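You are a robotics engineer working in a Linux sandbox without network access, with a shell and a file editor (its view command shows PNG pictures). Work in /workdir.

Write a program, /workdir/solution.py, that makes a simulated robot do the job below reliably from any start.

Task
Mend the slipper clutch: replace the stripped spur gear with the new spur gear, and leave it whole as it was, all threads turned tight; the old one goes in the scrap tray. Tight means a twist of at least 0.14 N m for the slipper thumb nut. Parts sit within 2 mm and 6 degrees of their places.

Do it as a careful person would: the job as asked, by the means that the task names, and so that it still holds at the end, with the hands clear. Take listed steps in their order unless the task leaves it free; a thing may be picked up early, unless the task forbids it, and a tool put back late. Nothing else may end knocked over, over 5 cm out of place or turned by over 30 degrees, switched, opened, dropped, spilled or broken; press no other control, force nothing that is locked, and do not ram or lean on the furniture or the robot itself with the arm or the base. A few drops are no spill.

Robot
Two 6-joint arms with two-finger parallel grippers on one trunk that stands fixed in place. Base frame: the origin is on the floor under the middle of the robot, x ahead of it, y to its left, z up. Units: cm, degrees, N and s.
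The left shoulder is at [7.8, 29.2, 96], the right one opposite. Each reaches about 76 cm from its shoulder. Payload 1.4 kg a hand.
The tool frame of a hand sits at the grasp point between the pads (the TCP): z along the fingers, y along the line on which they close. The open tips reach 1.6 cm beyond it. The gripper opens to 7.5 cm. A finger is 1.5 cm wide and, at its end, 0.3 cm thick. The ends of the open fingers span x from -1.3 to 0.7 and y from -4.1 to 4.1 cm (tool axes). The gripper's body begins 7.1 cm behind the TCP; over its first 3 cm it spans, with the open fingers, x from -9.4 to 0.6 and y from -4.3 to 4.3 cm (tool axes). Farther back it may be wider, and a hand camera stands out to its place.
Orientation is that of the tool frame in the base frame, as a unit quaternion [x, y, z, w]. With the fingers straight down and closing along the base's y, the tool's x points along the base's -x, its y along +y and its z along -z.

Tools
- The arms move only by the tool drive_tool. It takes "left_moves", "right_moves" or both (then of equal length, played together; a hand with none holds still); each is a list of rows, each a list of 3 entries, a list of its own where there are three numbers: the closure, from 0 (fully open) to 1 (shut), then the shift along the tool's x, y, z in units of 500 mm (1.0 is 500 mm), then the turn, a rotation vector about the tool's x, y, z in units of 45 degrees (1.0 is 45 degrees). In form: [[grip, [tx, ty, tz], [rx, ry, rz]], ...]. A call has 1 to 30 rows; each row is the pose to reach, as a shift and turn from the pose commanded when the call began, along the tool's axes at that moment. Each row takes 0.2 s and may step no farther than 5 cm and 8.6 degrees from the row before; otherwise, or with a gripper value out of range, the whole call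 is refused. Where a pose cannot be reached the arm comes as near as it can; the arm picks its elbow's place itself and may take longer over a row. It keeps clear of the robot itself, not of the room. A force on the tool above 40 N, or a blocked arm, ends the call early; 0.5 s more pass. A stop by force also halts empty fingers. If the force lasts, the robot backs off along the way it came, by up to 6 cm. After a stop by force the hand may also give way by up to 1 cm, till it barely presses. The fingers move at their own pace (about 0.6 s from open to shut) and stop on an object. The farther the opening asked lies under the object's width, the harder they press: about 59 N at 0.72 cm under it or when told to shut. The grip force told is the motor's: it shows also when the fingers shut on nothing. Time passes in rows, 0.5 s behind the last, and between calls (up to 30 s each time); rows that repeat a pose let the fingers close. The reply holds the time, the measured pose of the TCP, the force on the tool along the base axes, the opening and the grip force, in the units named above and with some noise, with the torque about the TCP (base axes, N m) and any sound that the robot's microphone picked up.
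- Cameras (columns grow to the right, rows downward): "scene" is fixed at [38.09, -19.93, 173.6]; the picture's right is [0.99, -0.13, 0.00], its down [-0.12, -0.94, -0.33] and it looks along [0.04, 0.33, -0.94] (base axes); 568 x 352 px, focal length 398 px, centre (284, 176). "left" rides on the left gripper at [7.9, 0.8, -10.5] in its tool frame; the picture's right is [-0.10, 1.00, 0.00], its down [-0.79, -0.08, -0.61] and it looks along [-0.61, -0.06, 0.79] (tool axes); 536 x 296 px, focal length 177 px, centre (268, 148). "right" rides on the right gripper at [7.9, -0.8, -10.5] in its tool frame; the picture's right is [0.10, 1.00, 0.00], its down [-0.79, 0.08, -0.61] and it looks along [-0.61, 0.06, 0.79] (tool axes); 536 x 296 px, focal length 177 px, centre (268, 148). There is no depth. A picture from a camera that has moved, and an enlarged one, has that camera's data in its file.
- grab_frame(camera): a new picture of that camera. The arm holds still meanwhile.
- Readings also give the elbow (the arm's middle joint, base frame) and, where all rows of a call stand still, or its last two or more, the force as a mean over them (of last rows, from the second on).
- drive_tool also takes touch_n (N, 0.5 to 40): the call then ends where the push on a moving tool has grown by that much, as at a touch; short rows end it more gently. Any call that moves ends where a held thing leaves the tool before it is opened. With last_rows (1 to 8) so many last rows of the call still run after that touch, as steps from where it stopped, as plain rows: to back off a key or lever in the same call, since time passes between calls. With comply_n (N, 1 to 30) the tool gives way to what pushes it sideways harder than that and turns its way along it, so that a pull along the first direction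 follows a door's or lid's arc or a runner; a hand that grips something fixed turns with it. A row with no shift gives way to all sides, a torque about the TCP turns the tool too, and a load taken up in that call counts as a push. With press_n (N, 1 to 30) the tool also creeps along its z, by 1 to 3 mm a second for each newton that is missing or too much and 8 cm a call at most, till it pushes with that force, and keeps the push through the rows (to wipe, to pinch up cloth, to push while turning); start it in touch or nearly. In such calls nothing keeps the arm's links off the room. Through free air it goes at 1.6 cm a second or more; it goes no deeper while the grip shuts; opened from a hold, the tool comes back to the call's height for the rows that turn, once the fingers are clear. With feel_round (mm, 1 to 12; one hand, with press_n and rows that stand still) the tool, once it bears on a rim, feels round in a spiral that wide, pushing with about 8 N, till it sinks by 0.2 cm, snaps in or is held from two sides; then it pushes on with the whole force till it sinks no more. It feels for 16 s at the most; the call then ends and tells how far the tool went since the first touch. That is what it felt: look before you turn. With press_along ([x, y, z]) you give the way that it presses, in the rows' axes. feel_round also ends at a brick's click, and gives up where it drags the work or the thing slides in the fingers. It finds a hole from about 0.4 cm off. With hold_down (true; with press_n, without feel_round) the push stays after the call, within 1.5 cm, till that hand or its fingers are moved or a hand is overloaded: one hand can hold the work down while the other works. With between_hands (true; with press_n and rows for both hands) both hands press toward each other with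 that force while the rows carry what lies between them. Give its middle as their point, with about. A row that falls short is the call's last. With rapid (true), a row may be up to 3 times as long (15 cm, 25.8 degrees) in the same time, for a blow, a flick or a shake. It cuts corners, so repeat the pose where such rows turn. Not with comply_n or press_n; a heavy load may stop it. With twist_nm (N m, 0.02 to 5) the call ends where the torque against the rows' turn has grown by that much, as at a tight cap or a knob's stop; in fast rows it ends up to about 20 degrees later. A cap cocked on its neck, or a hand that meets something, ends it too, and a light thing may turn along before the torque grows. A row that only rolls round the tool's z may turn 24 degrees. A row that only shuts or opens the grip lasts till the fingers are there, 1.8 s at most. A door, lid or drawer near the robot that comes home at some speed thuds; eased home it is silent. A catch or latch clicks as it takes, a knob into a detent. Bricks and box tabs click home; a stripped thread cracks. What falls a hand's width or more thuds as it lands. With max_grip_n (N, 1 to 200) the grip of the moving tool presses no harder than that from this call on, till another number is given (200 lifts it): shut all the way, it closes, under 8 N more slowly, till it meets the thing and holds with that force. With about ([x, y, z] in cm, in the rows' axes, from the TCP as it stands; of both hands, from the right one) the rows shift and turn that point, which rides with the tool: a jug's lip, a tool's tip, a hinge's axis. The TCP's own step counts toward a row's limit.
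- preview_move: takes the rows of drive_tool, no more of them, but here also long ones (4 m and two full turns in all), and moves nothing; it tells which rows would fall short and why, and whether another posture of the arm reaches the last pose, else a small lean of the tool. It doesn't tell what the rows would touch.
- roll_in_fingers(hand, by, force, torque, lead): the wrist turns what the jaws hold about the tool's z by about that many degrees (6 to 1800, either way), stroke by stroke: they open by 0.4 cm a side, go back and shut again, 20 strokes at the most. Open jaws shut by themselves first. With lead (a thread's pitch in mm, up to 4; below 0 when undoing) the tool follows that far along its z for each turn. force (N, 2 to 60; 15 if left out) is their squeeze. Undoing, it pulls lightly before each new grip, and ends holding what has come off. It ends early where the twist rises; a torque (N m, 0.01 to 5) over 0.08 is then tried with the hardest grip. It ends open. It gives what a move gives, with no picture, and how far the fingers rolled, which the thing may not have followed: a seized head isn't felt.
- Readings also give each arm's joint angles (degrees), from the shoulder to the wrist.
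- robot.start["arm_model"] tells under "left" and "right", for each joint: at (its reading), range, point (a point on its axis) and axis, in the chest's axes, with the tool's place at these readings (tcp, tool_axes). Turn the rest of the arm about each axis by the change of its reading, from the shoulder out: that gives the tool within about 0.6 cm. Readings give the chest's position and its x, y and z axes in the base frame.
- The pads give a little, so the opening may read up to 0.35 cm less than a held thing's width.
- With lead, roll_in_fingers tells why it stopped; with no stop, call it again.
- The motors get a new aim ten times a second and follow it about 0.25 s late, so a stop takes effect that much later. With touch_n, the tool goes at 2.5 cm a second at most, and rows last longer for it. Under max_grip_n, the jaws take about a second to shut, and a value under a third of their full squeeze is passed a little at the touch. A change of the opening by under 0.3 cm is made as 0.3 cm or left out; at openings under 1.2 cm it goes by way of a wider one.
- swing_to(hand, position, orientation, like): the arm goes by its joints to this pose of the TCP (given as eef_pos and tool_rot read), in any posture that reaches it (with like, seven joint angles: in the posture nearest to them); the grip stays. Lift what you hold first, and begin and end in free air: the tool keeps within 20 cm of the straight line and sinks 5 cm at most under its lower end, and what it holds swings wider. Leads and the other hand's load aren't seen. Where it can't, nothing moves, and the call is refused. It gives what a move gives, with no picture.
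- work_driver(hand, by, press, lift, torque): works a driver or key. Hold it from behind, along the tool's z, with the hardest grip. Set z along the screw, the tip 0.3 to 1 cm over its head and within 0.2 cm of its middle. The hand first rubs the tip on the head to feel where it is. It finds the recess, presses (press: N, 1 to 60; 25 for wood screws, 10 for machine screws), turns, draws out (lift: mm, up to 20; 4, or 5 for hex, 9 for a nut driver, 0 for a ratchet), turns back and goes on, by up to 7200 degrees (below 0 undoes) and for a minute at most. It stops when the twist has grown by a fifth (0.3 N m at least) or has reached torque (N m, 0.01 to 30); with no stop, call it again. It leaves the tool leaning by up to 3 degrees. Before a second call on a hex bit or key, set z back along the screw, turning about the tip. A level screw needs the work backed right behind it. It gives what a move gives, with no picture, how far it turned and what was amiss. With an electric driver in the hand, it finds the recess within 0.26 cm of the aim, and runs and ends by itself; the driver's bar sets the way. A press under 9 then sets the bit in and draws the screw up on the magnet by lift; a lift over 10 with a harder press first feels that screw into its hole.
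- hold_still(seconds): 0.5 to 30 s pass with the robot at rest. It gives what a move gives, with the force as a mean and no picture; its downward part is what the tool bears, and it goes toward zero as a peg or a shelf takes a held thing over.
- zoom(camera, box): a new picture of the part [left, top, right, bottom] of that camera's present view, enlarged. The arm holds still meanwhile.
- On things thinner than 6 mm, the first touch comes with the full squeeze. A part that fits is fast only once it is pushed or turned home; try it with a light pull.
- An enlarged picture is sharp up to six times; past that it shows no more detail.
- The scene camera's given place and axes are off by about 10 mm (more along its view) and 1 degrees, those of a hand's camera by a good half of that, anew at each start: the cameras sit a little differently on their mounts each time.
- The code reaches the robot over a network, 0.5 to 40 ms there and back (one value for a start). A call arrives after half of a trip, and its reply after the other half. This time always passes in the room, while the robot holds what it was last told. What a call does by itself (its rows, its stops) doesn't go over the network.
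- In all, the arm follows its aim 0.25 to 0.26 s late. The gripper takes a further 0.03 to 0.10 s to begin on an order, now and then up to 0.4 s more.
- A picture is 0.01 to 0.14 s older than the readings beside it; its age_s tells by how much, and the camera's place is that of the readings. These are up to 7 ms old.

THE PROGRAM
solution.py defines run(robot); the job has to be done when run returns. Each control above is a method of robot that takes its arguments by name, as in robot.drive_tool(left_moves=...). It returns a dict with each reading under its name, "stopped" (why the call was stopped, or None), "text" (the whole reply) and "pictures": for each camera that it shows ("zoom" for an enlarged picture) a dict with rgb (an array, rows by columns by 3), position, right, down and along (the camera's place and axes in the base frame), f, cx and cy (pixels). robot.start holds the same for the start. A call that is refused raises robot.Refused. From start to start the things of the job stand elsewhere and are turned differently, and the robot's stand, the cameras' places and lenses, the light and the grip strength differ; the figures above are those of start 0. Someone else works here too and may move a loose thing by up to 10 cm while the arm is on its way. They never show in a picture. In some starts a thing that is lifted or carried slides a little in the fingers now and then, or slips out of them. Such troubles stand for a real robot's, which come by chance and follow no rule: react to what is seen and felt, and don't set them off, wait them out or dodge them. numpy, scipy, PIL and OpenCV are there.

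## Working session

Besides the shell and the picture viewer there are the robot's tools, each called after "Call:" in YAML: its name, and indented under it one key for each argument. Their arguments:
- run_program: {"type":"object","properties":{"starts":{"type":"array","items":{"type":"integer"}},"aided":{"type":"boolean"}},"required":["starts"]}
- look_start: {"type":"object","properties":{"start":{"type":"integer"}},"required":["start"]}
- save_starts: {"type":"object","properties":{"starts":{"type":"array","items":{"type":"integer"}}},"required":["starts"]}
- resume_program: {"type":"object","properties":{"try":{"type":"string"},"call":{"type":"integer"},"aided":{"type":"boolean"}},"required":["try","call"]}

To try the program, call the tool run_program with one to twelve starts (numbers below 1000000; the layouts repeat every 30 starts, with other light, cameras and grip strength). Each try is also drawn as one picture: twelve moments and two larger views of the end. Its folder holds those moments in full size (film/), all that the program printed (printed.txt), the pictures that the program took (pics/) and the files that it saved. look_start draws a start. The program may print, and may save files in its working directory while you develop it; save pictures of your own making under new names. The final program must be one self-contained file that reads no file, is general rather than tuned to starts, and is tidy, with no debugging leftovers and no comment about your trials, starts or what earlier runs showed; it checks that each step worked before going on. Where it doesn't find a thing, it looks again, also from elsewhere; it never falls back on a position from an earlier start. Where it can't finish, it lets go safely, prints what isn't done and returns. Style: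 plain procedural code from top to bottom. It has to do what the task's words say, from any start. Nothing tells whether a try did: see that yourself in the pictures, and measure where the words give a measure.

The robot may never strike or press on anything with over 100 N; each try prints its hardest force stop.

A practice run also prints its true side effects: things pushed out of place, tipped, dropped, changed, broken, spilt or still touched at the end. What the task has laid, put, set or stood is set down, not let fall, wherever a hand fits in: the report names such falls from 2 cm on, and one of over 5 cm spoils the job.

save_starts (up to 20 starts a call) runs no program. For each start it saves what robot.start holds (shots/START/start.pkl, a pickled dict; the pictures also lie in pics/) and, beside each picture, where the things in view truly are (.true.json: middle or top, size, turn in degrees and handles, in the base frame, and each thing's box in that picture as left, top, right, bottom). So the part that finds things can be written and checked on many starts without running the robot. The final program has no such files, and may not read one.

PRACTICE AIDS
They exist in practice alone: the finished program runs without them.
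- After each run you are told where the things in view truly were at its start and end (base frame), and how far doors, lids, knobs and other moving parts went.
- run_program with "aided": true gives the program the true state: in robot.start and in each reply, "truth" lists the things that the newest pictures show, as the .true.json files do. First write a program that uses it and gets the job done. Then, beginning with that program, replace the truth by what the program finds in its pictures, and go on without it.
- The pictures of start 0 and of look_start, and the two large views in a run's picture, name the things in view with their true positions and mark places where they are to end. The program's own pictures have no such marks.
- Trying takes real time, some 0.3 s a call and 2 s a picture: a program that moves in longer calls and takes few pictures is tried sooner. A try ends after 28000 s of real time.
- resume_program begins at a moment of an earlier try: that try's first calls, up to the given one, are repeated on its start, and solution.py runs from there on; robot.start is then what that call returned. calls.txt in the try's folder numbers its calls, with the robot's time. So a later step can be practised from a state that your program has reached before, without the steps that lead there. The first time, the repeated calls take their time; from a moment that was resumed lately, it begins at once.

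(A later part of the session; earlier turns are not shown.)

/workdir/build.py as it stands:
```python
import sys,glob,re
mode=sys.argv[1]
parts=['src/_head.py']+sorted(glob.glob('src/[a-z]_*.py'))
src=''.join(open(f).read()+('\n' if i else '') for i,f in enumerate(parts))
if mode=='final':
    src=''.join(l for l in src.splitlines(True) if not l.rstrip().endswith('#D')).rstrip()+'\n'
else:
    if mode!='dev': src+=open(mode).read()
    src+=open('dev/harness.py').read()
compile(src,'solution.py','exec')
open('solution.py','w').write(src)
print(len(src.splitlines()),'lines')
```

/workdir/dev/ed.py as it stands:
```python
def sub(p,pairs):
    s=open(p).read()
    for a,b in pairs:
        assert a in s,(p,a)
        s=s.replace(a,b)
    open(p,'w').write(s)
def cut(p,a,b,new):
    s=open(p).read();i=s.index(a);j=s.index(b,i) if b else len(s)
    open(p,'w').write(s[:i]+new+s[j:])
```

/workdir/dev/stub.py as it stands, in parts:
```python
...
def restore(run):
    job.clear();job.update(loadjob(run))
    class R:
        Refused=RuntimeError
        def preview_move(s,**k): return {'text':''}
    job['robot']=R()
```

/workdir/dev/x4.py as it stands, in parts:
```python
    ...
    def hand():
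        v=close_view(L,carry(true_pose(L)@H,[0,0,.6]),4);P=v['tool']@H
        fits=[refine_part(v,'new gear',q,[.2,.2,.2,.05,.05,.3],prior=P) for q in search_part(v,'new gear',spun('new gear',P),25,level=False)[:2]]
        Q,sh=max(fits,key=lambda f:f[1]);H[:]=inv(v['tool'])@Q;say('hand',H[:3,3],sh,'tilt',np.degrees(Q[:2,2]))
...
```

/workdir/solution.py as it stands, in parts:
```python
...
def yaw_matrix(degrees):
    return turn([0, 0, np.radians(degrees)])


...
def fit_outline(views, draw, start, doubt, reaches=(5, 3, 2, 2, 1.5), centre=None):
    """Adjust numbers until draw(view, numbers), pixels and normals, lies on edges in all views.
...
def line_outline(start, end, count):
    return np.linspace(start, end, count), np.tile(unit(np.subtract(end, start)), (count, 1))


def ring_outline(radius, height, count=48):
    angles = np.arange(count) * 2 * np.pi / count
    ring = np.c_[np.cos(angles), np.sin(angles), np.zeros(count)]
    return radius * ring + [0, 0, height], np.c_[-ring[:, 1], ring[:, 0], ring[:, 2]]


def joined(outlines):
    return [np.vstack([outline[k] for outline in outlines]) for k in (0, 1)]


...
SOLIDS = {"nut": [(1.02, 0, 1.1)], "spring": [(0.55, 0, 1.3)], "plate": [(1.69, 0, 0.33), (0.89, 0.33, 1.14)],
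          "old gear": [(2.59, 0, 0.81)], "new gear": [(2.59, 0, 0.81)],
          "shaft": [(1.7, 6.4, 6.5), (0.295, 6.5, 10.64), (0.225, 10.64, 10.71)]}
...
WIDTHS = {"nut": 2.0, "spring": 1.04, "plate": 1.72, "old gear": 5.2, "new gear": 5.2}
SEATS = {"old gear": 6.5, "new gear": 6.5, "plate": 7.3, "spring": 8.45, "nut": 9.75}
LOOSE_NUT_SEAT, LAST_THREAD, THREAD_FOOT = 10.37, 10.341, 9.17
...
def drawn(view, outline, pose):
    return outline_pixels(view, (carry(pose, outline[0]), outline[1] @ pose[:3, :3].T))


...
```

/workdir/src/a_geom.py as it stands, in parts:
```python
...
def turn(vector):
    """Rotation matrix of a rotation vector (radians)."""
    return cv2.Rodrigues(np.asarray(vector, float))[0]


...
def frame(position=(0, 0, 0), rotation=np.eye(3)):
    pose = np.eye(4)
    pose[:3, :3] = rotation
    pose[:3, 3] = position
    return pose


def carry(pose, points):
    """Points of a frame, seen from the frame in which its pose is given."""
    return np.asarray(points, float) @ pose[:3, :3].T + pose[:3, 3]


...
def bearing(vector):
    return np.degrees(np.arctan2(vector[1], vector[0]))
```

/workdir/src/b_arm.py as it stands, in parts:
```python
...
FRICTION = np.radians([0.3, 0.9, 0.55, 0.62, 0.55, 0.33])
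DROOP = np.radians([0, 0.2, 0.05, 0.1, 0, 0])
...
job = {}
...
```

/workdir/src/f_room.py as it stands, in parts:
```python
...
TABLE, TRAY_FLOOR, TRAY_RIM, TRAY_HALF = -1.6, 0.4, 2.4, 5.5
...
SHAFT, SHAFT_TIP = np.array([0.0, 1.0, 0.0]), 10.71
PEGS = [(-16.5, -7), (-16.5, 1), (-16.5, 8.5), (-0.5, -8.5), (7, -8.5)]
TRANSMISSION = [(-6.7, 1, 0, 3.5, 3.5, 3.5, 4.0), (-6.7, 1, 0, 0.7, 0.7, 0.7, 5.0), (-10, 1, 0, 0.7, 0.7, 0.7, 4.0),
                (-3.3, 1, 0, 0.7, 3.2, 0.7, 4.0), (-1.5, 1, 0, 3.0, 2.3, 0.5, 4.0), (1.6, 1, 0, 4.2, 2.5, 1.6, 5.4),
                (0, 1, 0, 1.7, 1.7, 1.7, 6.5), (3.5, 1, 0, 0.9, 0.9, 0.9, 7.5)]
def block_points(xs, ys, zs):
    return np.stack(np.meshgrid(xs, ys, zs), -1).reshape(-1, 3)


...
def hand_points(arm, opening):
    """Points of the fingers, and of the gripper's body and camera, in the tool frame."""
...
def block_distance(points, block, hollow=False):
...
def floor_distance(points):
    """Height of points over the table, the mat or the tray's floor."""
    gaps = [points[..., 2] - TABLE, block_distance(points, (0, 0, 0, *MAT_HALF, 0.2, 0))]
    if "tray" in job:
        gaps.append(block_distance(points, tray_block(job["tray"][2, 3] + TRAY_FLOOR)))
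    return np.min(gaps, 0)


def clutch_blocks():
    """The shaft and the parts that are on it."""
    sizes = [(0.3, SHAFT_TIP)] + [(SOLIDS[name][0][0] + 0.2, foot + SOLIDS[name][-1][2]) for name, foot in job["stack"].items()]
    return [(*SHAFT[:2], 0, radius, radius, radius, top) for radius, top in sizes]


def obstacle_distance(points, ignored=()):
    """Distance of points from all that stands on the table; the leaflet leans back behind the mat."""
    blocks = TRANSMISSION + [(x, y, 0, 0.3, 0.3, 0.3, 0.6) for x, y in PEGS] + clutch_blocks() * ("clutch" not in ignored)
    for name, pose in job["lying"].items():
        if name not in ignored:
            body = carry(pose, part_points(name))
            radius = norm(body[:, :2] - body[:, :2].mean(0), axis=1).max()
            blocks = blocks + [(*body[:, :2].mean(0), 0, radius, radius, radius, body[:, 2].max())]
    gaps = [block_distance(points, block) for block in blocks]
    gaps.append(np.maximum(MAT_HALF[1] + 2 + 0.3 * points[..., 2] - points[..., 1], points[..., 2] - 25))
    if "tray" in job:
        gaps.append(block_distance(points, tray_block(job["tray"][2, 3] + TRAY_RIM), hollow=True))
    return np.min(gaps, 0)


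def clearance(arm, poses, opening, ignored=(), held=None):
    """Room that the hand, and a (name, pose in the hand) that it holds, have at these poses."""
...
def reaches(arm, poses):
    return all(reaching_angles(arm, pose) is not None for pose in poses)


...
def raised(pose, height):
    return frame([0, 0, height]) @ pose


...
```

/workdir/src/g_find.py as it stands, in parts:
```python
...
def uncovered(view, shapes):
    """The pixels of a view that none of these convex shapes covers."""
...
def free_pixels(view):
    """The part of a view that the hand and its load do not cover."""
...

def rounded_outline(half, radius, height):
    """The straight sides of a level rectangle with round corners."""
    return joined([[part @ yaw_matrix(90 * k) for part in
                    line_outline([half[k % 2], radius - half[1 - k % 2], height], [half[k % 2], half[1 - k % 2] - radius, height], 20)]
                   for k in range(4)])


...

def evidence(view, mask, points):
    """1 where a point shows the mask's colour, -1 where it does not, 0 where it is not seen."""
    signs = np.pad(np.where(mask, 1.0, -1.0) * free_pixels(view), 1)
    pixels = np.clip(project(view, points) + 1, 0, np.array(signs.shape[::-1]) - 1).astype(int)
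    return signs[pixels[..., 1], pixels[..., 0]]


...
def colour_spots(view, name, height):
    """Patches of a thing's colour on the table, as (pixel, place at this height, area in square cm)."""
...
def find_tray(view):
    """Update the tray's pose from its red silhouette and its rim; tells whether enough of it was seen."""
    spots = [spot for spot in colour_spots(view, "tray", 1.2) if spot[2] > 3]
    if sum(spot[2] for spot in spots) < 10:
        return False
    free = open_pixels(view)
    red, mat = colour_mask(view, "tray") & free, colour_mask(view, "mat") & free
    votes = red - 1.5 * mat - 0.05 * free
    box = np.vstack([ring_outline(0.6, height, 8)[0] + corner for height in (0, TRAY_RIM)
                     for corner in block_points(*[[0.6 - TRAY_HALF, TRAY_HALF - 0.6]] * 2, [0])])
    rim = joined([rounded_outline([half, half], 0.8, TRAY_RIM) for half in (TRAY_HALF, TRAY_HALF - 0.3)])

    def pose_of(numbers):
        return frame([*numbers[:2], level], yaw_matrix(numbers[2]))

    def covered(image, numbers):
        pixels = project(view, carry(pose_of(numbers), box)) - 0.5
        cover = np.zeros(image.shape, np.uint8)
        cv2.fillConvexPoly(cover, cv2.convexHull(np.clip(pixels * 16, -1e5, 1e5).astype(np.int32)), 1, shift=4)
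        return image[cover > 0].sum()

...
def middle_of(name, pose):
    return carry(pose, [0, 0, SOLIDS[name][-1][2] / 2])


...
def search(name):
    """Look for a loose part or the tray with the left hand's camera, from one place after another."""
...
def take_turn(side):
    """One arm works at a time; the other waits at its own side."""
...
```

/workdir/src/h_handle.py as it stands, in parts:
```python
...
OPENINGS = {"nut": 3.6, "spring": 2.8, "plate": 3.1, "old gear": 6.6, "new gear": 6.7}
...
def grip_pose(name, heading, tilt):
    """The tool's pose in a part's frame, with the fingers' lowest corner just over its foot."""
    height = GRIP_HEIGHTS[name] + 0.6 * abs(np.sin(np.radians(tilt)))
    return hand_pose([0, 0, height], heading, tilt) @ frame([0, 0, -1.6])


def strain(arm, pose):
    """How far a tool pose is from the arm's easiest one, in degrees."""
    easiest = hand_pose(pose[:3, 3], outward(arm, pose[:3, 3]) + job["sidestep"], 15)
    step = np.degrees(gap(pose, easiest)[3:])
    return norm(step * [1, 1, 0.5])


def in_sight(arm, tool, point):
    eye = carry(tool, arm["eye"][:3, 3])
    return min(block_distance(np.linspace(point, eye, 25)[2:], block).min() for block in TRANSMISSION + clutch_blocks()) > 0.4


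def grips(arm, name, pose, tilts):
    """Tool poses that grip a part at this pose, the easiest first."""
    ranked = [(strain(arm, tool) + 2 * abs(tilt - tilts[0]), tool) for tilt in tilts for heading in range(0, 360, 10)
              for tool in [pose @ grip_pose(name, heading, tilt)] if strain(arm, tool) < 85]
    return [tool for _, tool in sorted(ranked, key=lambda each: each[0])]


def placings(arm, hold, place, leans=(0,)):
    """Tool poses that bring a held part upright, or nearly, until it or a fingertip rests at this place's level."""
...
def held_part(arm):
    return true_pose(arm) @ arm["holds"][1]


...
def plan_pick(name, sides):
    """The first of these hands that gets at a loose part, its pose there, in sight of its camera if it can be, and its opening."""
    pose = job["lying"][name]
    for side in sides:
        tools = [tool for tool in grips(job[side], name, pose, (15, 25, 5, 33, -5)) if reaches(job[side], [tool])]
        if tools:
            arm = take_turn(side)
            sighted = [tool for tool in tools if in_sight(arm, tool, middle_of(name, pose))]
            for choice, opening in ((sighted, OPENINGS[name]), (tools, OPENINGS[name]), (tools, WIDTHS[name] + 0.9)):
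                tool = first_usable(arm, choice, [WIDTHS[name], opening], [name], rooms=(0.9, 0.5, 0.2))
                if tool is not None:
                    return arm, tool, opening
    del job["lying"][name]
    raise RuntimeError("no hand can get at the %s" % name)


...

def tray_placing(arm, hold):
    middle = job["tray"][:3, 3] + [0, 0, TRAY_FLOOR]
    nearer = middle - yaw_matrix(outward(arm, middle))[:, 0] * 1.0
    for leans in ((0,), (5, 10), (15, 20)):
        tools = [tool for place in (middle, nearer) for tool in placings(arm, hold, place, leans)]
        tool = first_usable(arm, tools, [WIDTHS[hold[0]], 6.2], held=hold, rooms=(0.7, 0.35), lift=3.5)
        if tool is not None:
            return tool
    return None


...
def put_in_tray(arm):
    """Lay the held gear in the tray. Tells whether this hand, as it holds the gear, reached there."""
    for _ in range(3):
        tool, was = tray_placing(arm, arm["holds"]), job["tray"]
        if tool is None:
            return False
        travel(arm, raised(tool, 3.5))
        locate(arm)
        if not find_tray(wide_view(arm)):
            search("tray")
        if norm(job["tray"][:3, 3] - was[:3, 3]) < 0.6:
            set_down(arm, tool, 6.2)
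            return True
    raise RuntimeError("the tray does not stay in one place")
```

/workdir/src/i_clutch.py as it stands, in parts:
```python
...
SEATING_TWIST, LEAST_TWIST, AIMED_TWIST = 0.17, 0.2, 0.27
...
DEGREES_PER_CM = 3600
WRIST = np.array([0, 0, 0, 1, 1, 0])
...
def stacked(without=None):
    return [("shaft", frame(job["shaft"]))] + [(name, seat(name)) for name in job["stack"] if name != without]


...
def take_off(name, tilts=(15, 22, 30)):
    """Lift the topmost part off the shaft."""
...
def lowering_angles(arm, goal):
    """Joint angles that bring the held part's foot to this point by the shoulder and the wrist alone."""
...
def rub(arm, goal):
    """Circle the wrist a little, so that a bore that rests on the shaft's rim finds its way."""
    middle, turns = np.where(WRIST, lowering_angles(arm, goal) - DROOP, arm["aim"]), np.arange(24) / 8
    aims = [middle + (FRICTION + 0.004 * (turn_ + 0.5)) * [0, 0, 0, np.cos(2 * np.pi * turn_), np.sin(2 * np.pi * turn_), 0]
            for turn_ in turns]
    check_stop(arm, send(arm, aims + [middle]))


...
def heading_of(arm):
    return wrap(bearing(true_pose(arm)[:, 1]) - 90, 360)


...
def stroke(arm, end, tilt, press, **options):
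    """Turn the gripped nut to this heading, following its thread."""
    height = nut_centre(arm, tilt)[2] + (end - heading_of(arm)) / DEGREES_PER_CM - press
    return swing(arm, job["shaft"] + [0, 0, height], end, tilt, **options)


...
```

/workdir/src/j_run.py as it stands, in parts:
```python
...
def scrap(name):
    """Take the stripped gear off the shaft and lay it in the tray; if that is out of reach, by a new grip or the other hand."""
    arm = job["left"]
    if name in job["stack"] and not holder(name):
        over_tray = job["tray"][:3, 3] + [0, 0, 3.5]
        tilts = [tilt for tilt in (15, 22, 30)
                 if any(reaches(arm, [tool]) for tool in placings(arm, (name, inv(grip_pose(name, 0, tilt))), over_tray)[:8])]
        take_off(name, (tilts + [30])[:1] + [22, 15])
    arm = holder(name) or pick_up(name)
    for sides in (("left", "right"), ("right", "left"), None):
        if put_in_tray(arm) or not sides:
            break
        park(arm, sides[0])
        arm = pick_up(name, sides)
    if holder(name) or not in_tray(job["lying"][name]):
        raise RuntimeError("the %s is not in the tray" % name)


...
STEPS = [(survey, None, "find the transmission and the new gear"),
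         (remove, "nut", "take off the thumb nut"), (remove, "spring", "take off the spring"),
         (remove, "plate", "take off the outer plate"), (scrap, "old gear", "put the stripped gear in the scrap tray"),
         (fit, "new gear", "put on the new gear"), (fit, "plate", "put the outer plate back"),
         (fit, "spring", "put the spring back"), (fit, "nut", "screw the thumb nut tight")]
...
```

Call:
run_program:
  starts: [104,107,113,108]
  aided: true

```text
start 104: the program ran to its end; ended at 465 s after 361 calls; force stops 0; side effects: none; picture: runs/038_start104/film.png
truly, at the start (base frame, cm): new spur gear middle [37.2, -13.2, 76.9], turned 80.0 degrees; outer slipper plate middle [41.5, 2.6, 84.5], turned -45.0 degrees; slipper thumb nut middle [41.5, 2.6, 86.9], turned -45.0 degrees; stripped spur gear middle [41.5, 2.6, 83.5], turned -45.0 degrees; scrap tray top [53.5, -6.6, 77.0], turned -45.0 degrees; transmission middle [39.8, 4.3, 81.9], turned -45.0 degrees; repair board middle [40.8, 1.9, 76.2], turned -45.0 degrees; scrap tray middle [53.5, -6.6, 77.8], turned -45.0 degrees; slipper leaflet middle [62.6, 27.8, 88.3], turned -36.0 degrees
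truly, at the end (base frame, cm): inner slipper plate middle [41.5, 2.6, 82.7], turned -45.0 degrees; new spur gear middle [41.5, 2.6, 83.5], turned 88.0 degrees; outer slipper plate middle [46.1, 9.1, 77.2], turned -31.0 degrees; slipper thumb nut middle [30.5, 1.6, 77.1], turned 2.0 degrees; stripped spur gear middle [53.3, -6.3, 77.4], turned -105.0 degrees; scrap tray top [53.5, -6.6, 77.0], turned -45.0 degrees; transmission middle [39.8, 4.3, 81.9], turned -45.0 degrees; slipper leaflet middle [62.6, 27.8, 88.3], turned -36.0 degrees; repair board middle [40.8, 1.9, 76.2], turned -45.0 degrees
Setback: no hand can get at the new gear

start 107: the program ran to its end; ended at 485 s after 323 calls; force stops 0; side effects: none; picture: runs/038_start107/film.png
truly, at the start (base frame, cm): inner slipper plate middle [48.6, 9.7, 82.7], turned -45.0 degrees; new spur gear middle [47.0, -9.3, 76.7], turned 45.0 degrees; outer slipper plate middle [48.6, 9.7, 84.5], turned -45.0 degrees; slipper thumb nut middle [48.6, 9.7, 86.9], turned -45.0 degrees; stripped spur gear middle [48.6, 9.7, 83.5], turned -45.0 degrees; scrap tray top [60.6, 0.5, 77.0], turned -45.0 degrees; transmission middle [46.9, 11.4, 81.9], turned -45.0 degrees; repair board middle [47.9, 9.0, 76.2], turned -45.0 degrees; scrap tray middle [60.6, 0.5, 77.8], turned -45.0 degrees
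truly, at the end (base frame, cm): inner slipper plate middle [48.6, 9.7, 82.7], turned -41.0 degrees; new spur gear middle [48.6, 9.7, 83.5], turned 74.0 degrees; outer slipper plate middle [53.4, 15.8, 77.2], turned -35.0 degrees; slipper spring middle [45.0, 22.3, 77.2], turned -33.0 degrees; slipper thumb nut middle [37.5, 8.7, 77.1], turned -31.0 degrees; stripped spur gear middle [59.8, 0.1, 77.4], turned -85.0 degrees; scrap tray top [60.6, 0.5, 77.0], turned -45.0 degrees; transmission middle [46.9, 11.4, 81.9], turned -45.0 degrees; repair board middle [47.9, 9.0, 76.2], turned -45.0 degrees
Setback: the new gear is not where it was
Setback: the fingers missed the new gear

start 113: the program ran to its end; ended at 449 s after 293 calls; force stops 0; side effects: none; picture: runs/038_start113/film.png
truly, at the start (base frame, cm): new spur gear middle [37.4, -6.7, 76.7], turned 164.0 degrees; outer slipper plate middle [45.0, 6.2, 84.5], turned -45.0 degrees; slipper thumb nut middle [45.0, 6.2, 86.9], turned -45.0 degrees; stripped spur gear middle [45.0, 6.2, 83.5], turned -45.0 degrees; scrap tray top [52.9, -5.0, 77.0], turned -42.0 degrees; transmission middle [43.3, 7.9, 81.9], turned -45.0 degrees; repair board middle [44.3, 5.4, 76.2], turned -45.0 degrees; scrap tray middle [52.9, -5.0, 77.8], turned -42.0 degrees; slipper leaflet middle [64.0, 32.5, 88.3], turned -32.0 degrees
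truly, at the end (base frame, cm): new spur gear middle [45.0, 6.1, 83.5], turned -171.0 degrees; outer slipper plate middle [49.8, 12.5, 77.2], turned -36.0 degrees; slipper thumb nut middle [34.0, 5.1, 77.1], turned -13.0 degrees; stripped spur gear middle [52.8, -5.0, 77.4], turned -132.0 degrees; scrap tray top [52.9, -5.0, 77.0], turned -42.0 degrees; transmission middle [43.3, 7.8, 81.9], turned -45.0 degrees; repair board middle [44.3, 5.4, 76.2], turned -45.0 degrees; slipper leaflet middle [64.0, 32.5, 88.3], turned -32.0 degrees

start 108: the program ran to its end; ended at 490 s after 316 calls; force stops 0; side effects: none; picture: runs/038_start108/film.png
truly, at the start (base frame, cm): new spur gear middle [50.1, 6.2, 77.0], turned -173.0 degrees; outer slipper plate middle [45.0, -0.9, 84.5], turned -45.0 degrees; slipper thumb nut middle [45.0, -0.9, 86.9], turned -45.0 degrees; stripped spur gear middle [45.0, -0.9, 83.5], turned -45.0 degrees; scrap tray top [49.1, -18.0, 77.0], turned 125.0 degrees; transmission middle [43.3, 0.8, 81.9], turned -45.0 degrees; scrap tray middle [49.1, -18.0, 77.8], turned 125.0 degrees; repair board middle [44.3, -1.6, 76.2], turned -45.0 degrees
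truly, at the end (base frame, cm): new spur gear middle [45.1, -0.9, 83.5], turned -122.0 degrees; outer slipper plate middle [34.9, -2.9, 77.2], turned -55.0 degrees; slipper thumb nut middle [29.6, 0.4, 77.1], turned 0.0 degrees; stripped spur gear middle [48.2, -18.1, 77.4], turned -95.0 degrees; scrap tray top [49.1, -18.0, 77.0], turned 125.0 degrees; transmission middle [43.4, 0.8, 81.9], turned -45.0 degrees
```

```bash
cd /workdir && grep -h cell runs/038_*/notes.txt; for s in 104 107; do echo "--- $s"; sed -n '/put on the new gear/,$p' runs/038_start$s/notes.txt | grep -vE " line |locate left|on shaft|^ |tray \[|grip fit" | awk '/preview/{n++; last=$0; next}{if(n)print "   (" n " previews) " substr(last,1,130); n=0; print}' | cut -c1-170 | head -22; done
```

```text
[202] t=325.1 cell [0. 0.] 0.43619791666666663
[207] t=330.7 cell [-5. -5.] 0.38932291666666674
[201] t=352.6 cell [0. 0.] 0.38151041666666674
[202] t=337.7 cell [0. 0.] 0.3828125
--- 104
[236] t=375.5 ===== put on the new gear
   (26 previews) [262] t=375.5 preview left hand would fall short: row 1, 2 (row 1: the arm would meet the other arm; short by 17.0 cm and 65.0 deg
[262] t=375.5 SETBACK no hand can get at the new gear <new gear [8.06, -13.29, 0.3] y80 t37>
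[268] t=379.7 loose new gear [  8.117 -13.067  -0.079] 36.5 0.91 <new gear [8.06, -13.29, 0.3] y80 t37>
   (32 previews) [300] t=379.7 preview left hand would fall short: row 1, 2 (row 1: the arm would meet the other arm; short by 17.0 cm and 65.0 deg
[303] t=388.0 travel 0 0.73 0.73
[305] t=394.6 locate right [-0.009 -0.083  0.1    0.005  0.004  0.105]
[306] t=394.6 loose new gear [  8.08  -13.085  -0.054] 36.2 0.98 <new gear [8.06, -13.29, 0.3] y80 t37>
[308] t=399.1 approach 0 [ 0.232 -0.102 -0.047]
[311] t=403.2 approach 1 [-0.009  0.108  0.014]
[312] t=404.5 closed new gear 5.2 <new gear [8.13, -13.36, 0.2] y79 t36>
[313] t=404.5 locate right None
[316] t=406.6 hold new gear [-0.096  0.     1.826] slid 0.058 tipped 0.6 0.87 [  8.203 -13.085   3.104] <new gear [8.2, -13.29, 3.4] y79 t36>
[319] t=413.5 locate right [ 0.163  0.133 -0.022  0.184 -0.107 -0.222]
[320] t=413.5 hold new gear [-0.038 -0.     1.847] slid 0.007 tipped 0.4 1.0 [-11.538 -10.192   2.231] <new gear [-11.6, -10.18, 2.6] y68 t1>
[321] t=415.9 down new gear [-11.654 -10.456   0.025] [-11.5 -10.5   0. ] <new gear [-11.6, -10.47, 0.4] y69 t0>
[325] t=420.0 locate right [-0.206  0.019 -0.103  0.05  -0.04   0.18 ]
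[326] t=420.0 loose new gear [-11.621 -10.459   0.001] 0.0 1.0 <new gear [-11.6, -10.47, 0.4] y69 t0>
[332] t=432.2 loose new gear [-11.631 -10.449   0.001] 0.0 0.97 <new gear [-11.6, -10.47, 0.4] y69 t0>
[334] t=435.7 approach 0 [ 0.107 -0.055  0.047]
[335] t=437.0 closed new gear 5.15 <new gear [-11.6, -10.47, 0.4] y69 t0>
[339] t=439.0 hold new gear [-0.097  0.     1.89 ] slid 0.002 tipped 0.1 0.95 [-11.724 -10.314   3.068] <new gear [-11.74, -10.47, 3.4] y69 t0>
--- 107
[243] t=382.5 ===== put on the new gear
[246] t=387.8 travel 0 0.53 0.54
[248] t=392.3 locate right None
[249] t=392.3 loose new gear [ 11.905 -14.317  -0.177] 33.9 0.38 <new gear [12.3, -13.58, 0.1] y45 t32>
[249] t=392.3 SETBACK the new gear is not where it was <new gear [12.3, -13.58, 0.1] y45 t32>
[257] t=405.1 loose new gear [ 12.19  -13.307  -0.109] 31.8 0.83 <new gear [12.3, -13.58, 0.1] y45 t32>
[259] t=407.7 travel 7 0.25 0.25
[262] t=411.5 loose new gear [ 12.313 -13.339  -0.238] 32.1 0.95 <new gear [12.3, -13.58, 0.1] y45 t32>
[264] t=416.4 approach 0 [-0.164 -0.029 -0.4  ]
[267] t=420.4 approach 1 [-0.072  0.075 -0.359]
[270] t=424.5 approach 2 [ 0.097  0.046 -0.421]
[271] t=426.8 closed new gear 0.0 <new gear [12.66, -13.93, 0.0] y39 t28>
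[271] t=426.8 SETBACK the fingers missed the new gear <new gear [12.66, -13.93, 0.0] y39 t28>
[279] t=433.9 loose new gear [ 12.823 -13.678  -0.252] 28.0 0.91 <new gear [12.66, -13.93, 0.0] y39 t28>
[281] t=436.9 travel 0 0.26 0.26
[284] t=439.8 loose new gear [ 12.616 -13.683  -0.372] 28.3 0.94 <new gear [12.66, -13.93, 0.0] y39 t28>
[286] t=444.7 approach 0 [-0.216  0.108 -0.441]
[289] t=448.4 approach 1 [ 0.011  0.08  -0.46 ]
[292] t=452.5 approach 2 [-0.204  0.109 -0.556]
[293] t=453.6 closed new gear 5.12 <new gear [12.59, -13.86, 0.1] y39 t29>
[297] t=455.4 hold new gear [0.574 0.    2.336] slid 0.054 tipped 1.1 0.92 [ 12.467 -13.401   2.132] <new gear [12.45, -13.86, 2.5] y38 t29>
[302] t=458.7 hold new gear [0.524 0.    2.316] slid 0.005 tipped 2.7 0.98 [-0.042  0.78  13.204] <new gear [-0.21, 0.64, 13.6] y74 t3>
```

```bash
cd /workdir && grep -E "^\[(2[12][0-9]|23[0-6])\]" runs/038_start104/notes.txt | grep -vE "locate|approach" | cut -c1-150 | tail -8; cat dev/stub.py; cat > /tmp/t.py <<'E'
import sys;sys.path.insert(0,'dev')
exec(open('dev/stub.py').read())
restore('runs/038_start107')
job['sidestep']=0;job['lying']={};arm=job['left']
pose=frame([12.313,-13.339,-0.238],turn([np.radians(32),0,0]))
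name='new gear'
tools=[t for t in grips(arm,name,pose,(15,25,5,33,-5)) if reaches(arm,[t])]
for t in tools[:40]:
    f,b=hand_points(arm,[5.2,6.7]);l=inv(pose)@t
    print(round(bearing(l[:,1])-90),round(np.degrees(np.arccos(-l[2,2]))),round(strain(arm,t)),'floor',floor_distance(carry(t,f)).min().round(2),'room',round(clearance(arm,[raised(t,3),raised(t,1),t],[5.2,6.7],[name]),2),in_sight(arm,t,middle_of(name,pose)))
E
python3 /tmp/t.py
```

```text
[219] t=349.4 tray [14.995  3.257 -0.146] 0.76 1.0 0.48 <tray [14.99, 2.97, 1.2] y-45 t0>
[219] t=349.4 tray [14.695  2.972  0.126] 0.48 0.82 0.44 <tray [14.99, 2.97, 1.2] y-45 t0>
[226] t=362.2 tray [14.765  3.03   0.517] 0.7 0.96 0.87 <tray [14.99, 2.97, 1.2] y-45 t0>
[226] t=362.2 tray [14.673  3.011  0.671] 0.73 0.94 0.86 <tray [14.99, 2.97, 1.2] y-45 t0>
[230] t=369.8 hold old gear [ 0.114 -0.     1.757] slid 0.013 tipped 0.3 0.84 [14.948  2.872  2.686] <old gear [14.92, 2.9, 3.1] y-105 t1>
[231] t=372.2 down old gear [14.546  3.032  0.356] [14.696  2.964  0.4  ] <old gear [14.64, 3.04, 0.8] y-105 t0>
[236] t=375.5 loose old gear [14.615  2.976  0.4  ] 0.0 0.7 <old gear [14.64, 3.04, 0.8] y-105 t0>
[236] t=375.5 ===== put on the new gear
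exec(open('/workdir/dev/lib.py').read())
def restore(run):
    job.clear();job.update(loadjob(run))
    class R:
        Refused=RuntimeError
        def preview_move(s,**k): return {'text':''}
    job['robot']=R()Traceback (most recent call last):
  File "/tmp/t.py", line 3, in <module>
    restore('runs/038_start107')
    ~~~~~~~^^^^^^^^^^^^^^^^^^^^^
  File "<string>", line 3, in restore
  File "<string>", line 16, in loadjob
FileNotFoundError: [Errno 2] No such file or directory: '/workdir/runs/runs/038_start107/job.pkl'
```

```bash
cd /workdir && python3 - <<'E'
import sys; sys.path.insert(0,'dev')
from ed import *
sub('src/h_handle.py',[('''            search("tray")
        if norm(''','''            search("tray")
            take_turn(arm["side"])
        if norm(''')])
E
sed -i "s#restore('runs/038#restore('038#" /tmp/t.py; python3 /tmp/t.py | head -24
```

```text
-20 25 32 floor -0.21 room 5.93 True
-10 25 32 floor -0.35 room -0.35 True
-30 25 33 floor -0.03 room 6.42 True
0 25 33 floor -0.43 room -0.43 True
-40 25 34 floor 0.2 room 6.78 True
10 25 35 floor -0.45 room -0.45 True
-50 25 37 floor 0.46 room 6.38 True
20 25 38 floor -0.41 room -0.41 True
-60 25 40 floor 0.71 room 5.97 True
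30 25 40 floor -0.32 room -0.32 True
40 25 44 floor -0.17 room 0.79 True
-30 33 33 floor -0.04 room 5.49 True
-20 33 33 floor -0.22 room 4.42 True
-40 33 33 floor 0.19 room 4.96 True
-10 33 34 floor -0.35 room -0.35 True
-50 33 35 floor 0.46 room 4.88 True
0 33 36 floor -0.43 room -0.43 True
-60 33 37 floor 0.76 room 4.78 True
10 33 39 floor -0.44 room -0.44 True
-70 33 40 floor 0.6 room 5.44 True
20 33 42 floor -0.4 room -0.4 True
30 33 46 floor -0.3 room -0.3 True
40 33 49 floor -0.15 room -1.01 True
50 33 53 floor 0.05 room -1.98 True
```

```bash
cd /workdir && python3 - <<'E'
import sys; sys.path.insert(0,'dev')
from ed import *
sub('src/h_handle.py',[('''    pose = job["lying"][name]
    for side in sides:
        tools = [tool for tool in grips(job[side], name, pose, (15, 25, 5, 33, -5)) if reaches(job[side], [tool])]
''','''    pose, fingers = job["lying"][name], hand_points(job["left"], [WIDTHS[name], OPENINGS[name]])[0]
    for side in sides:
        tools = [tool for tool in grips(job[side], name, pose, (15, 25, 5, 33, -5)) if reaches(job[side], [tool])]
        tools.sort(key=lambda tool: floor_distance(carry(tool, fingers)).min() < 0.03)
''')])
E
python3 build.py final; python3 -m pyflakes solution.py 2>&1 | head; python3 - <<'E'
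import re,ast
s=open('/workdir/solution.py').read()
t=ast.parse(s)
names=[n.name for n in t.body if isinstance(n,ast.FunctionDef)]
for n in t.body:
    if isinstance(n,ast.Assign):
        names+= [x.id for tg in n.targets for x in ast.walk(tg) if isinstance(x,ast.Name)]
print('unused',[n for n in names if len(re.findall(r'\b'+n+r'\b',s))<2])
print([(i+1,len(l)) for i,l in enumerate(s.splitlines()) if len(l)>120])
# unused locals / args
for f in ast.walk(t):
    if isinstance(f,ast.FunctionDef):
        st={x.id for x in ast.walk(f) if isinstance(x,ast.Name) and isinstance(x.ctx,ast.Store)}|{a.arg for a in f.args.args}
        ld={x.id for x in ast.walk(f) if isinstance(x,ast.Name) and isinstance(x.ctx,ast.Load)}
        if st-ld-{'_'}: print(f.name,st-ld-{'_'})
E
```

```text
1865 lines
python3.13: No module named pyflakes
unused []
[(214, 122), (757, 128), (763, 122), (916, 135), (924, 138), (1031, 128), (1033, 126), (1052, 129), (1115, 123), (1205, 126), (1285, 131), (1426, 127), (1454, 124), (1535, 124), (1681, 123), (1694, 122), (1707, 124), (1774, 128), (1779, 126)]
```

```bash
cd /workdir && awk 'length>120 && $0 !~ /#D$/ {print FILENAME":"FNR": "$0}' src/*.py
```

```text
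src/b_arm.py:157:         parts = int(max(norm(way[:3]) / 4.6, np.degrees(norm(way[3:])) / 8.2, abs(aim[2] - rows[-1][2]) / elbow_step)) + 1
src/f_room.py:63:     sizes = [(0.3, SHAFT_TIP)] + [(SOLIDS[name][0][0] + 0.2, foot + SOLIDS[name][-1][2]) for name, foot in job["stack"].items()]
src/f_room.py:69:     blocks = TRANSMISSION + [(x, y, 0, 0.3, 0.3, 0.3, 0.6) for x, y in PEGS] + clutch_blocks() * ("clutch" not in ignored)
src/g_find.py:30:                     line_outline([half[k % 2], radius - half[1 - k % 2], height], [half[k % 2], half[1 - k % 2] - radius, height], 20)]
src/g_find.py:38:                    for corner in block_points([x - length + radius, x + length - radius], [y - width + radius, y + width - radius], [0])])
src/g_find.py:146:             numbers, share = fit_outline([view], lambda _, numbers: drawn(view, [part[seen] for part in rim], pose_of(numbers)),
src/g_find.py:149:             if covered(votes, numbers) > 0.75 * covered(votes, best) and covered(red, numbers) > 0.5 * covered(free, numbers):
src/g_find.py:168:     body = carry(pose, np.vstack([ring_outline(0.6 * radius, height / 2, 12)[0], ring_outline(0.9 * radius, height / 4, 12)[0]]))
src/g_find.py:232:     spots = [spot for view in views for spot in colour_spots(view, name, height / 2) if 0.06 * size < spot[2] < 2.5 * size]
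src/h_handle.py:24:     return min(block_distance(np.linspace(point, eye, 25)[2:], block).min() for block in TRANSMISSION + clutch_blocks()) > 0.4
src/h_handle.py:107:     """The first of these hands that gets at a loose part, its pose there, in sight of its camera if it can be, and its opening."""
src/i_clutch.py:28:     others = [thing for thing in stacked() if thing[0] != name] + ([(arm["holds"][0], held_part(arm))] if arm["holds"] else [])
src/i_clutch.py:58:                 job["stack"][name] = next(level for level in (height, SEATS[name], place[2]) if abs(level - place[2]) < 0.2)
src/i_clutch.py:140:     aims = [middle + (FRICTION + 0.004 * (turn_ + 0.5)) * [0, 0, 0, np.cos(2 * np.pi * turn_), np.sin(2 * np.pi * turn_), 0]
src/i_clutch.py:291:     """Turn the nut anticlockwise, stroke by stroke. Near the thread's end it is let go only while it does not come off."""
src/i_clutch.py:304:         job["stack"]["nut"] = min(job["stack"]["nut"] + stroke(arm, last, tilt, 0.05)[0] / DEGREES_PER_CM, LOOSE_NUT_SEAT)
src/i_clutch.py:317:     while highest < AIMED_TWIST and np.mean(twists[-4:]) > highest - 0.1 and heading_of(arm) > end + 4 and len(twists) < 50:
src/j_run.py:32:     """Take the stripped gear off the shaft and lay it in the tray; if that is out of reach, by a new grip or the other hand."""
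src/j_run.py:37:                  if any(reaches(arm, [tool]) for tool in placings(arm, (name, inv(grip_pose(name, 0, tilt))), over_tray)[:8])]
```

```bash
cd /workdir && cat > /tmp/e6.py <<'E'
import sys; sys.path.insert(0,'dev')
from ed import *
sub('src/b_arm.py',[('''        parts = int(max(norm(way[:3]) / 4.6, np.degrees(norm(way[3:])) / 8.2, abs(aim[2] - rows[-1][2]) / elbow_step)) + 1
        rows += list(np.linspace(rows[-1], aim, parts + 1)[1:])''','''        steps = max(norm(way[:3]) / 4.6, np.degrees(norm(way[3:])) / 8.2, abs(aim[2] - rows[-1][2]) / elbow_step)
        rows += list(np.linspace(rows[-1], aim, int(steps) + 2)[1:])''')])
sub('src/f_room.py',[
('''    sizes = [(0.3, SHAFT_TIP)] + [(SOLIDS[name][0][0] + 0.2, foot + SOLIDS[name][-1][2]) for name, foot in job["stack"].items()]
    return [(*SHAFT[:2], 0, radius, radius, radius, top) for radius, top in sizes]''',
'''    sizes = [(SOLIDS[name][0][0] + 0.2, foot + SOLIDS[name][-1][2]) for name, foot in job["stack"].items()]
    return [(*SHAFT[:2], 0, radius, radius, radius, top) for radius, top in sizes + [(0.3, SHAFT_TIP)]]'''),
('''    blocks = TRANSMISSION + [(x, y, 0, 0.3, 0.3, 0.3, 0.6) for x, y in PEGS] + clutch_blocks() * ("clutch" not in ignored)
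''','''    blocks = TRANSMISSION + [(x, y, 0, 0.3, 0.3, 0.3, 0.6) for x, y in PEGS]
    blocks += [] if "clutch" in ignored else clutch_blocks()
'''),
('''            blocks = blocks + [(*body[:, :2].mean(0), 0, radius, radius, radius, body[:, 2].max())]''',
'''            blocks.append((*body[:, :2].mean(0), 0, radius, radius, radius, body[:, 2].max()))''')])
cut('src/g_find.py','def rounded_outline(','def evidence(','''def square_outline(half, radius, height):
    """The straight sides of a level square with round corners."""
    side = line_outline([half, radius - half, height], [half, half - radius, height], 20)
    return joined([[part @ yaw_matrix(yaw) for part in side] for yaw in (0, 90, 180, 270)])


def rounded_block(x, y, length, width, radius, heights):
    """Points around the corners of a block with round upright edges."""
    corners = block_points([x - length + radius, x + length - radius], [y - width + radius, y + width - radius], [0])
    return np.vstack([ring_outline(radius, height, 12)[0] + corner for height in heights for corner in corners])


def open_pixels(view):
    """The part of a view that neither the hand nor the transmission covers."""
    shapes = [rounded_block(x, y, length, width, radius, (top - 4, top))
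              for x, y, _, length, width, radius, top in TRANSMISSION + clutch_blocks()]
    return free_pixels(view) & uncovered(view, shapes)


''')
sub('src/g_find.py',[
('''    box = np.vstack([ring_outline(0.6, height, 8)[0] + corner for height in (0, TRAY_RIM)
                     for corner in block_points(*[[0.6 - TRAY_HALF, TRAY_HALF - 0.6]] * 2, [0])])
    rim = joined([rounded_outline([half, half], 0.8, TRAY_RIM) for half in (TRAY_HALF, TRAY_HALF - 0.3)])''',
'''    box = rounded_block(0, 0, TRAY_HALF, TRAY_HALF, 0.6, (0, TRAY_RIM))
    rim = joined([square_outline(half, 0.8, TRAY_RIM) for half in (TRAY_HALF, TRAY_HALF - 0.3)])'''),
('''            numbers, share = fit_outline([view], lambda _, numbers: drawn(view, [part[seen] for part in rim], pose_of(numbers)),
                                         start, [0.5, 0.5, 5], (4, 3, 2, 2))''',
'''            outline = [part[seen] for part in rim]
            numbers, share = fit_outline([view], lambda _, numbers: drawn(view, outline, pose_of(numbers)),
                                         start, [0.5, 0.5, 5], (4, 3, 2, 2))'''),
('''            if covered(votes, numbers) > 0.75 * covered(votes, best) and covered(red, numbers) > 0.5 * covered(free, numbers):''',
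'''            if (covered(votes, numbers) > 0.75 * covered(votes, best)
                    and covered(red, numbers) > 0.5 * covered(free, numbers)):'''),
('''    body = carry(pose, np.vstack([ring_outline(0.6 * radius, height / 2, 12)[0], ring_outline(0.9 * radius, height / 4, 12)[0]]))''',
'''    body = carry(pose, np.vstack([ring_outline(0.6 * radius, height / 2, 12)[0],
                                  ring_outline(0.9 * radius, height / 4, 12)[0]]))'''),
('''    spots = [spot for view in views for spot in colour_spots(view, name, height / 2) if 0.06 * size < spot[2] < 2.5 * size]''',
'''    spots = [spot for view in views for spot in colour_spots(view, name, height / 2) if 0.06 < spot[2] / size < 2.5]''')])
sub('src/h_handle.py',[
('''    eye = carry(tool, arm["eye"][:3, 3])
    return min(block_distance(np.linspace(point, eye, 25)[2:], block).min() for block in TRANSMISSION + clutch_blocks()) > 0.4''',
'''    """Whether the hand's camera, at this tool pose, sees a point past the transmission."""
    sight = np.linspace(point, carry(tool, arm["eye"][:3, 3]), 25)[2:]
    return min(block_distance(sight, block).min() for block in TRANSMISSION + clutch_blocks()) > 0.4'''),
('''"""The first of these hands that gets at a loose part, its pose there, in sight of its camera if it can be, and its opening."""''',
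'''"""The first of these hands that gets at a loose part, with its pose and opening; best with the part in sight."""''')])
sub('src/i_clutch.py',[
('''    others = [thing for thing in stacked() if thing[0] != name] + ([(arm["holds"][0], held_part(arm))] if arm["holds"] else [])
''','''    others = [thing for thing in stacked() if thing[0] != name]
    others += [(arm["holds"][0], held_part(arm))] if arm["holds"] else []
'''),
('''                job["stack"][name] = next(level for level in (height, SEATS[name], place[2]) if abs(level - place[2]) < 0.2)
''','''                levels = (height, SEATS[name], place[2])
                job["stack"][name] = next(level for level in levels if abs(level - place[2]) < 0.2)
'''),
('''    middle, turns = np.where(WRIST, lowering_angles(arm, goal) - DROOP, arm["aim"]), np.arange(24) / 8
    aims = [middle + (FRICTION + 0.004 * (turn_ + 0.5)) * [0, 0, 0, np.cos(2 * np.pi * turn_), np.sin(2 * np.pi * turn_), 0]
            for turn_ in turns]''','''    middle = np.where(WRIST, lowering_angles(arm, goal) - DROOP, arm["aim"])
    aims = [middle + (FRICTION + 0.002 * (1 + angle / np.pi)) * [0, 0, 0, np.cos(angle), np.sin(angle), 0]
            for angle in np.arange(24) * np.pi / 4]'''),
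('''"""Turn the nut anticlockwise, stroke by stroke. Near the thread's end it is let go only while it does not come off."""''',
'''"""Turn the nut anticlockwise, stroke by stroke, and lift it off without letting go once it is loose."""'''),
('''        job["stack"]["nut"] = min(job["stack"]["nut"] + stroke(arm, last, tilt, 0.05)[0] / DEGREES_PER_CM, LOOSE_NUT_SEAT)
''','''        angle, _ = stroke(arm, last, tilt, 0.05)
        job["stack"]["nut"] = min(job["stack"]["nut"] + angle / DEGREES_PER_CM, LOOSE_NUT_SEAT)
'''),
('''    while highest < AIMED_TWIST and np.mean(twists[-4:]) > highest - 0.1 and heading_of(arm) > end + 4 and len(twists) < 50:
''','''    for _ in range(45):
        if highest >= AIMED_TWIST or np.mean(twists[-4:]) < highest - 0.1 or heading_of(arm) < end + 4:
            break
''')])
sub('src/j_run.py',[
('''"""Take the stripped gear off the shaft and lay it in the tray; if that is out of reach, by a new grip or the other hand."""''',
'''"""Take the stripped gear off the shaft and lay it in the tray, if need be with a new grip or the other hand."""'''),
('''        over_tray = job["tray"][:3, 3] + [0, 0, 3.5]
        tilts = [tilt for tilt in (15, 22, 30)
                 if any(reaches(arm, [tool]) for tool in placings(arm, (name, inv(grip_pose(name, 0, tilt))), over_tray)[:8])]
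        take_off(name, (tilts + [30])[:1] + [22, 15])''',
'''        take_off(name, (tray_tilt(arm, name), 22, 15))''')])
sub('src/h_handle.py',[('def tray_placing(arm, hold):\n','''def tray_tilt(arm, name):
    """The least tilt of the grip with which the arm reaches over the tray."""
    for tilt in (15, 22):
        tools = placings(arm, (name, inv(grip_pose(name, 0, tilt))), job["tray"][:3, 3] + [0, 0, 3.5])
        if any(reaches(arm, [tool]) for tool in tools[:8]):
            return tilt
    return 30


def tray_placing(arm, hold):
    """The tool pose that lays a held gear in the tray, or None."""
''')])
s=open('src/_head.py').read()
open('src/_head.py','w').write('''"""Replace the stripped spur gear of a slipper clutch.

The thumb nut, the spring and the outer plate come off the shaft and are stood on the mat, the stripped gear goes in
the scrap tray, and the new gear, the plate, the spring and the nut go back on. The nut is tightened to a measured
twist. A hand finds its true place from the grid printed on the mat, and finds each part by fitting its outline to the
hand camera's picture. Lengths are in cm; the steps are listed in STEPS, near the end.
"""
'''+s)
E
python3 /tmp/e6.py && awk 'length>120 && $0 !~ /#D$/ {print FILENAME":"FNR": "$0}' src/*.py; python3 build.py final; sed -n 1,22p solution.py; grep -n -B3 -A2 "^# -----" solution.py | grep -c '^[0-9]*-$'; cat -s solution.py | wc -l; python3 - <<'E'
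import re
s=open('/workdir/solution.py').read()
print([len(m.group(1)) for m in re.finditer(r'(\n+)# -----',s)], len(re.findall(r'\n\n\n\n',s)))
E
```

```text
1892 lines
"""Replace the stripped spur gear of a slipper clutch.

The thumb nut, the spring and the outer plate come off the shaft and are stood on the mat, the stripped gear goes in
the scrap tray, and the new gear, the plate, the spring and the nut go back on. The nut is tightened to a measured
twist. A hand finds its true place from the grid printed on the mat, and finds each part by fitting its outline to the
hand camera's picture. Lengths are in cm; the steps are listed in STEPS, near the end.
"""
import cv2
import numpy as np
from numpy.linalg import inv, norm
from scipy import ndimage
from scipy.optimize import least_squares
from scipy.spatial.transform import Rotation

# ---------------------------------------------------------------- geometry

def turn(vector):
    """Rotation matrix of a rotation vector (radians)."""
    return cv2.Rodrigues(np.asarray(vector, float))[0]


def turn_vector(matrix):
38
1708
[2, 5, 2, 3, 3, 5, 3, 3, 3, 3, 3, 3, 3] 2
```

```bash
cd /workdir && cat build.py && ls src runs | head -80 && wc -l solution.py
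```

```text
import sys,glob,re
mode=sys.argv[1]
parts=['src/_head.py']+sorted(glob.glob('src/[a-z]_*.py'))
src=''.join(open(f).read()+('\n' if i else '') for i,f in enumerate(parts))
if mode=='final':
    src=''.join(l for l in src.splitlines(True) if not l.rstrip().endswith('#D')).rstrip()+'\n'
else:
    if mode!='dev': src+=open(mode).read()
    src+=open('dev/harness.py').read()
compile(src,'solution.py','exec')
open('solution.py','w').write(src)
print(len(src.splitlines()),'lines')
runs:
020_start10
020_start18
020_start22
020_start25
020_start4
020_start8
021_start0
021_start13
022_start0
022_start8
023_start13
023_start8
024_start8
025_start8
026_start8
027_start0
027_start1
027_start11
027_start12
027_start14
027_start15
027_start16
027_start2
027_start5
027_start6
027_start7
027_start9
028_start7
029_start7
030_start7
031_start14
031_start17
031_start19
031_start20
031_start21
031_start23
031_start24
031_start26
031_start27
031_start28
031_start6
031_start7
032_start21
032_start3
033_start30
033_start31
033_start32
033_start33
033_start34
033_start38
033_start39
033_start43
033_start48
033_start51
033_start52
033_start55
034_start60
034_start61
034_start62
034_start63
034_start64
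034_start65
034_start66
034_start67
035_start70
035_start71
035_start72
035_start74
035_start75
035_start76
035_start77
035_start79
035_start80
035_start83
035_start84
035_start89
036_start100
036_start104
036_start78
1892 solution.py
```

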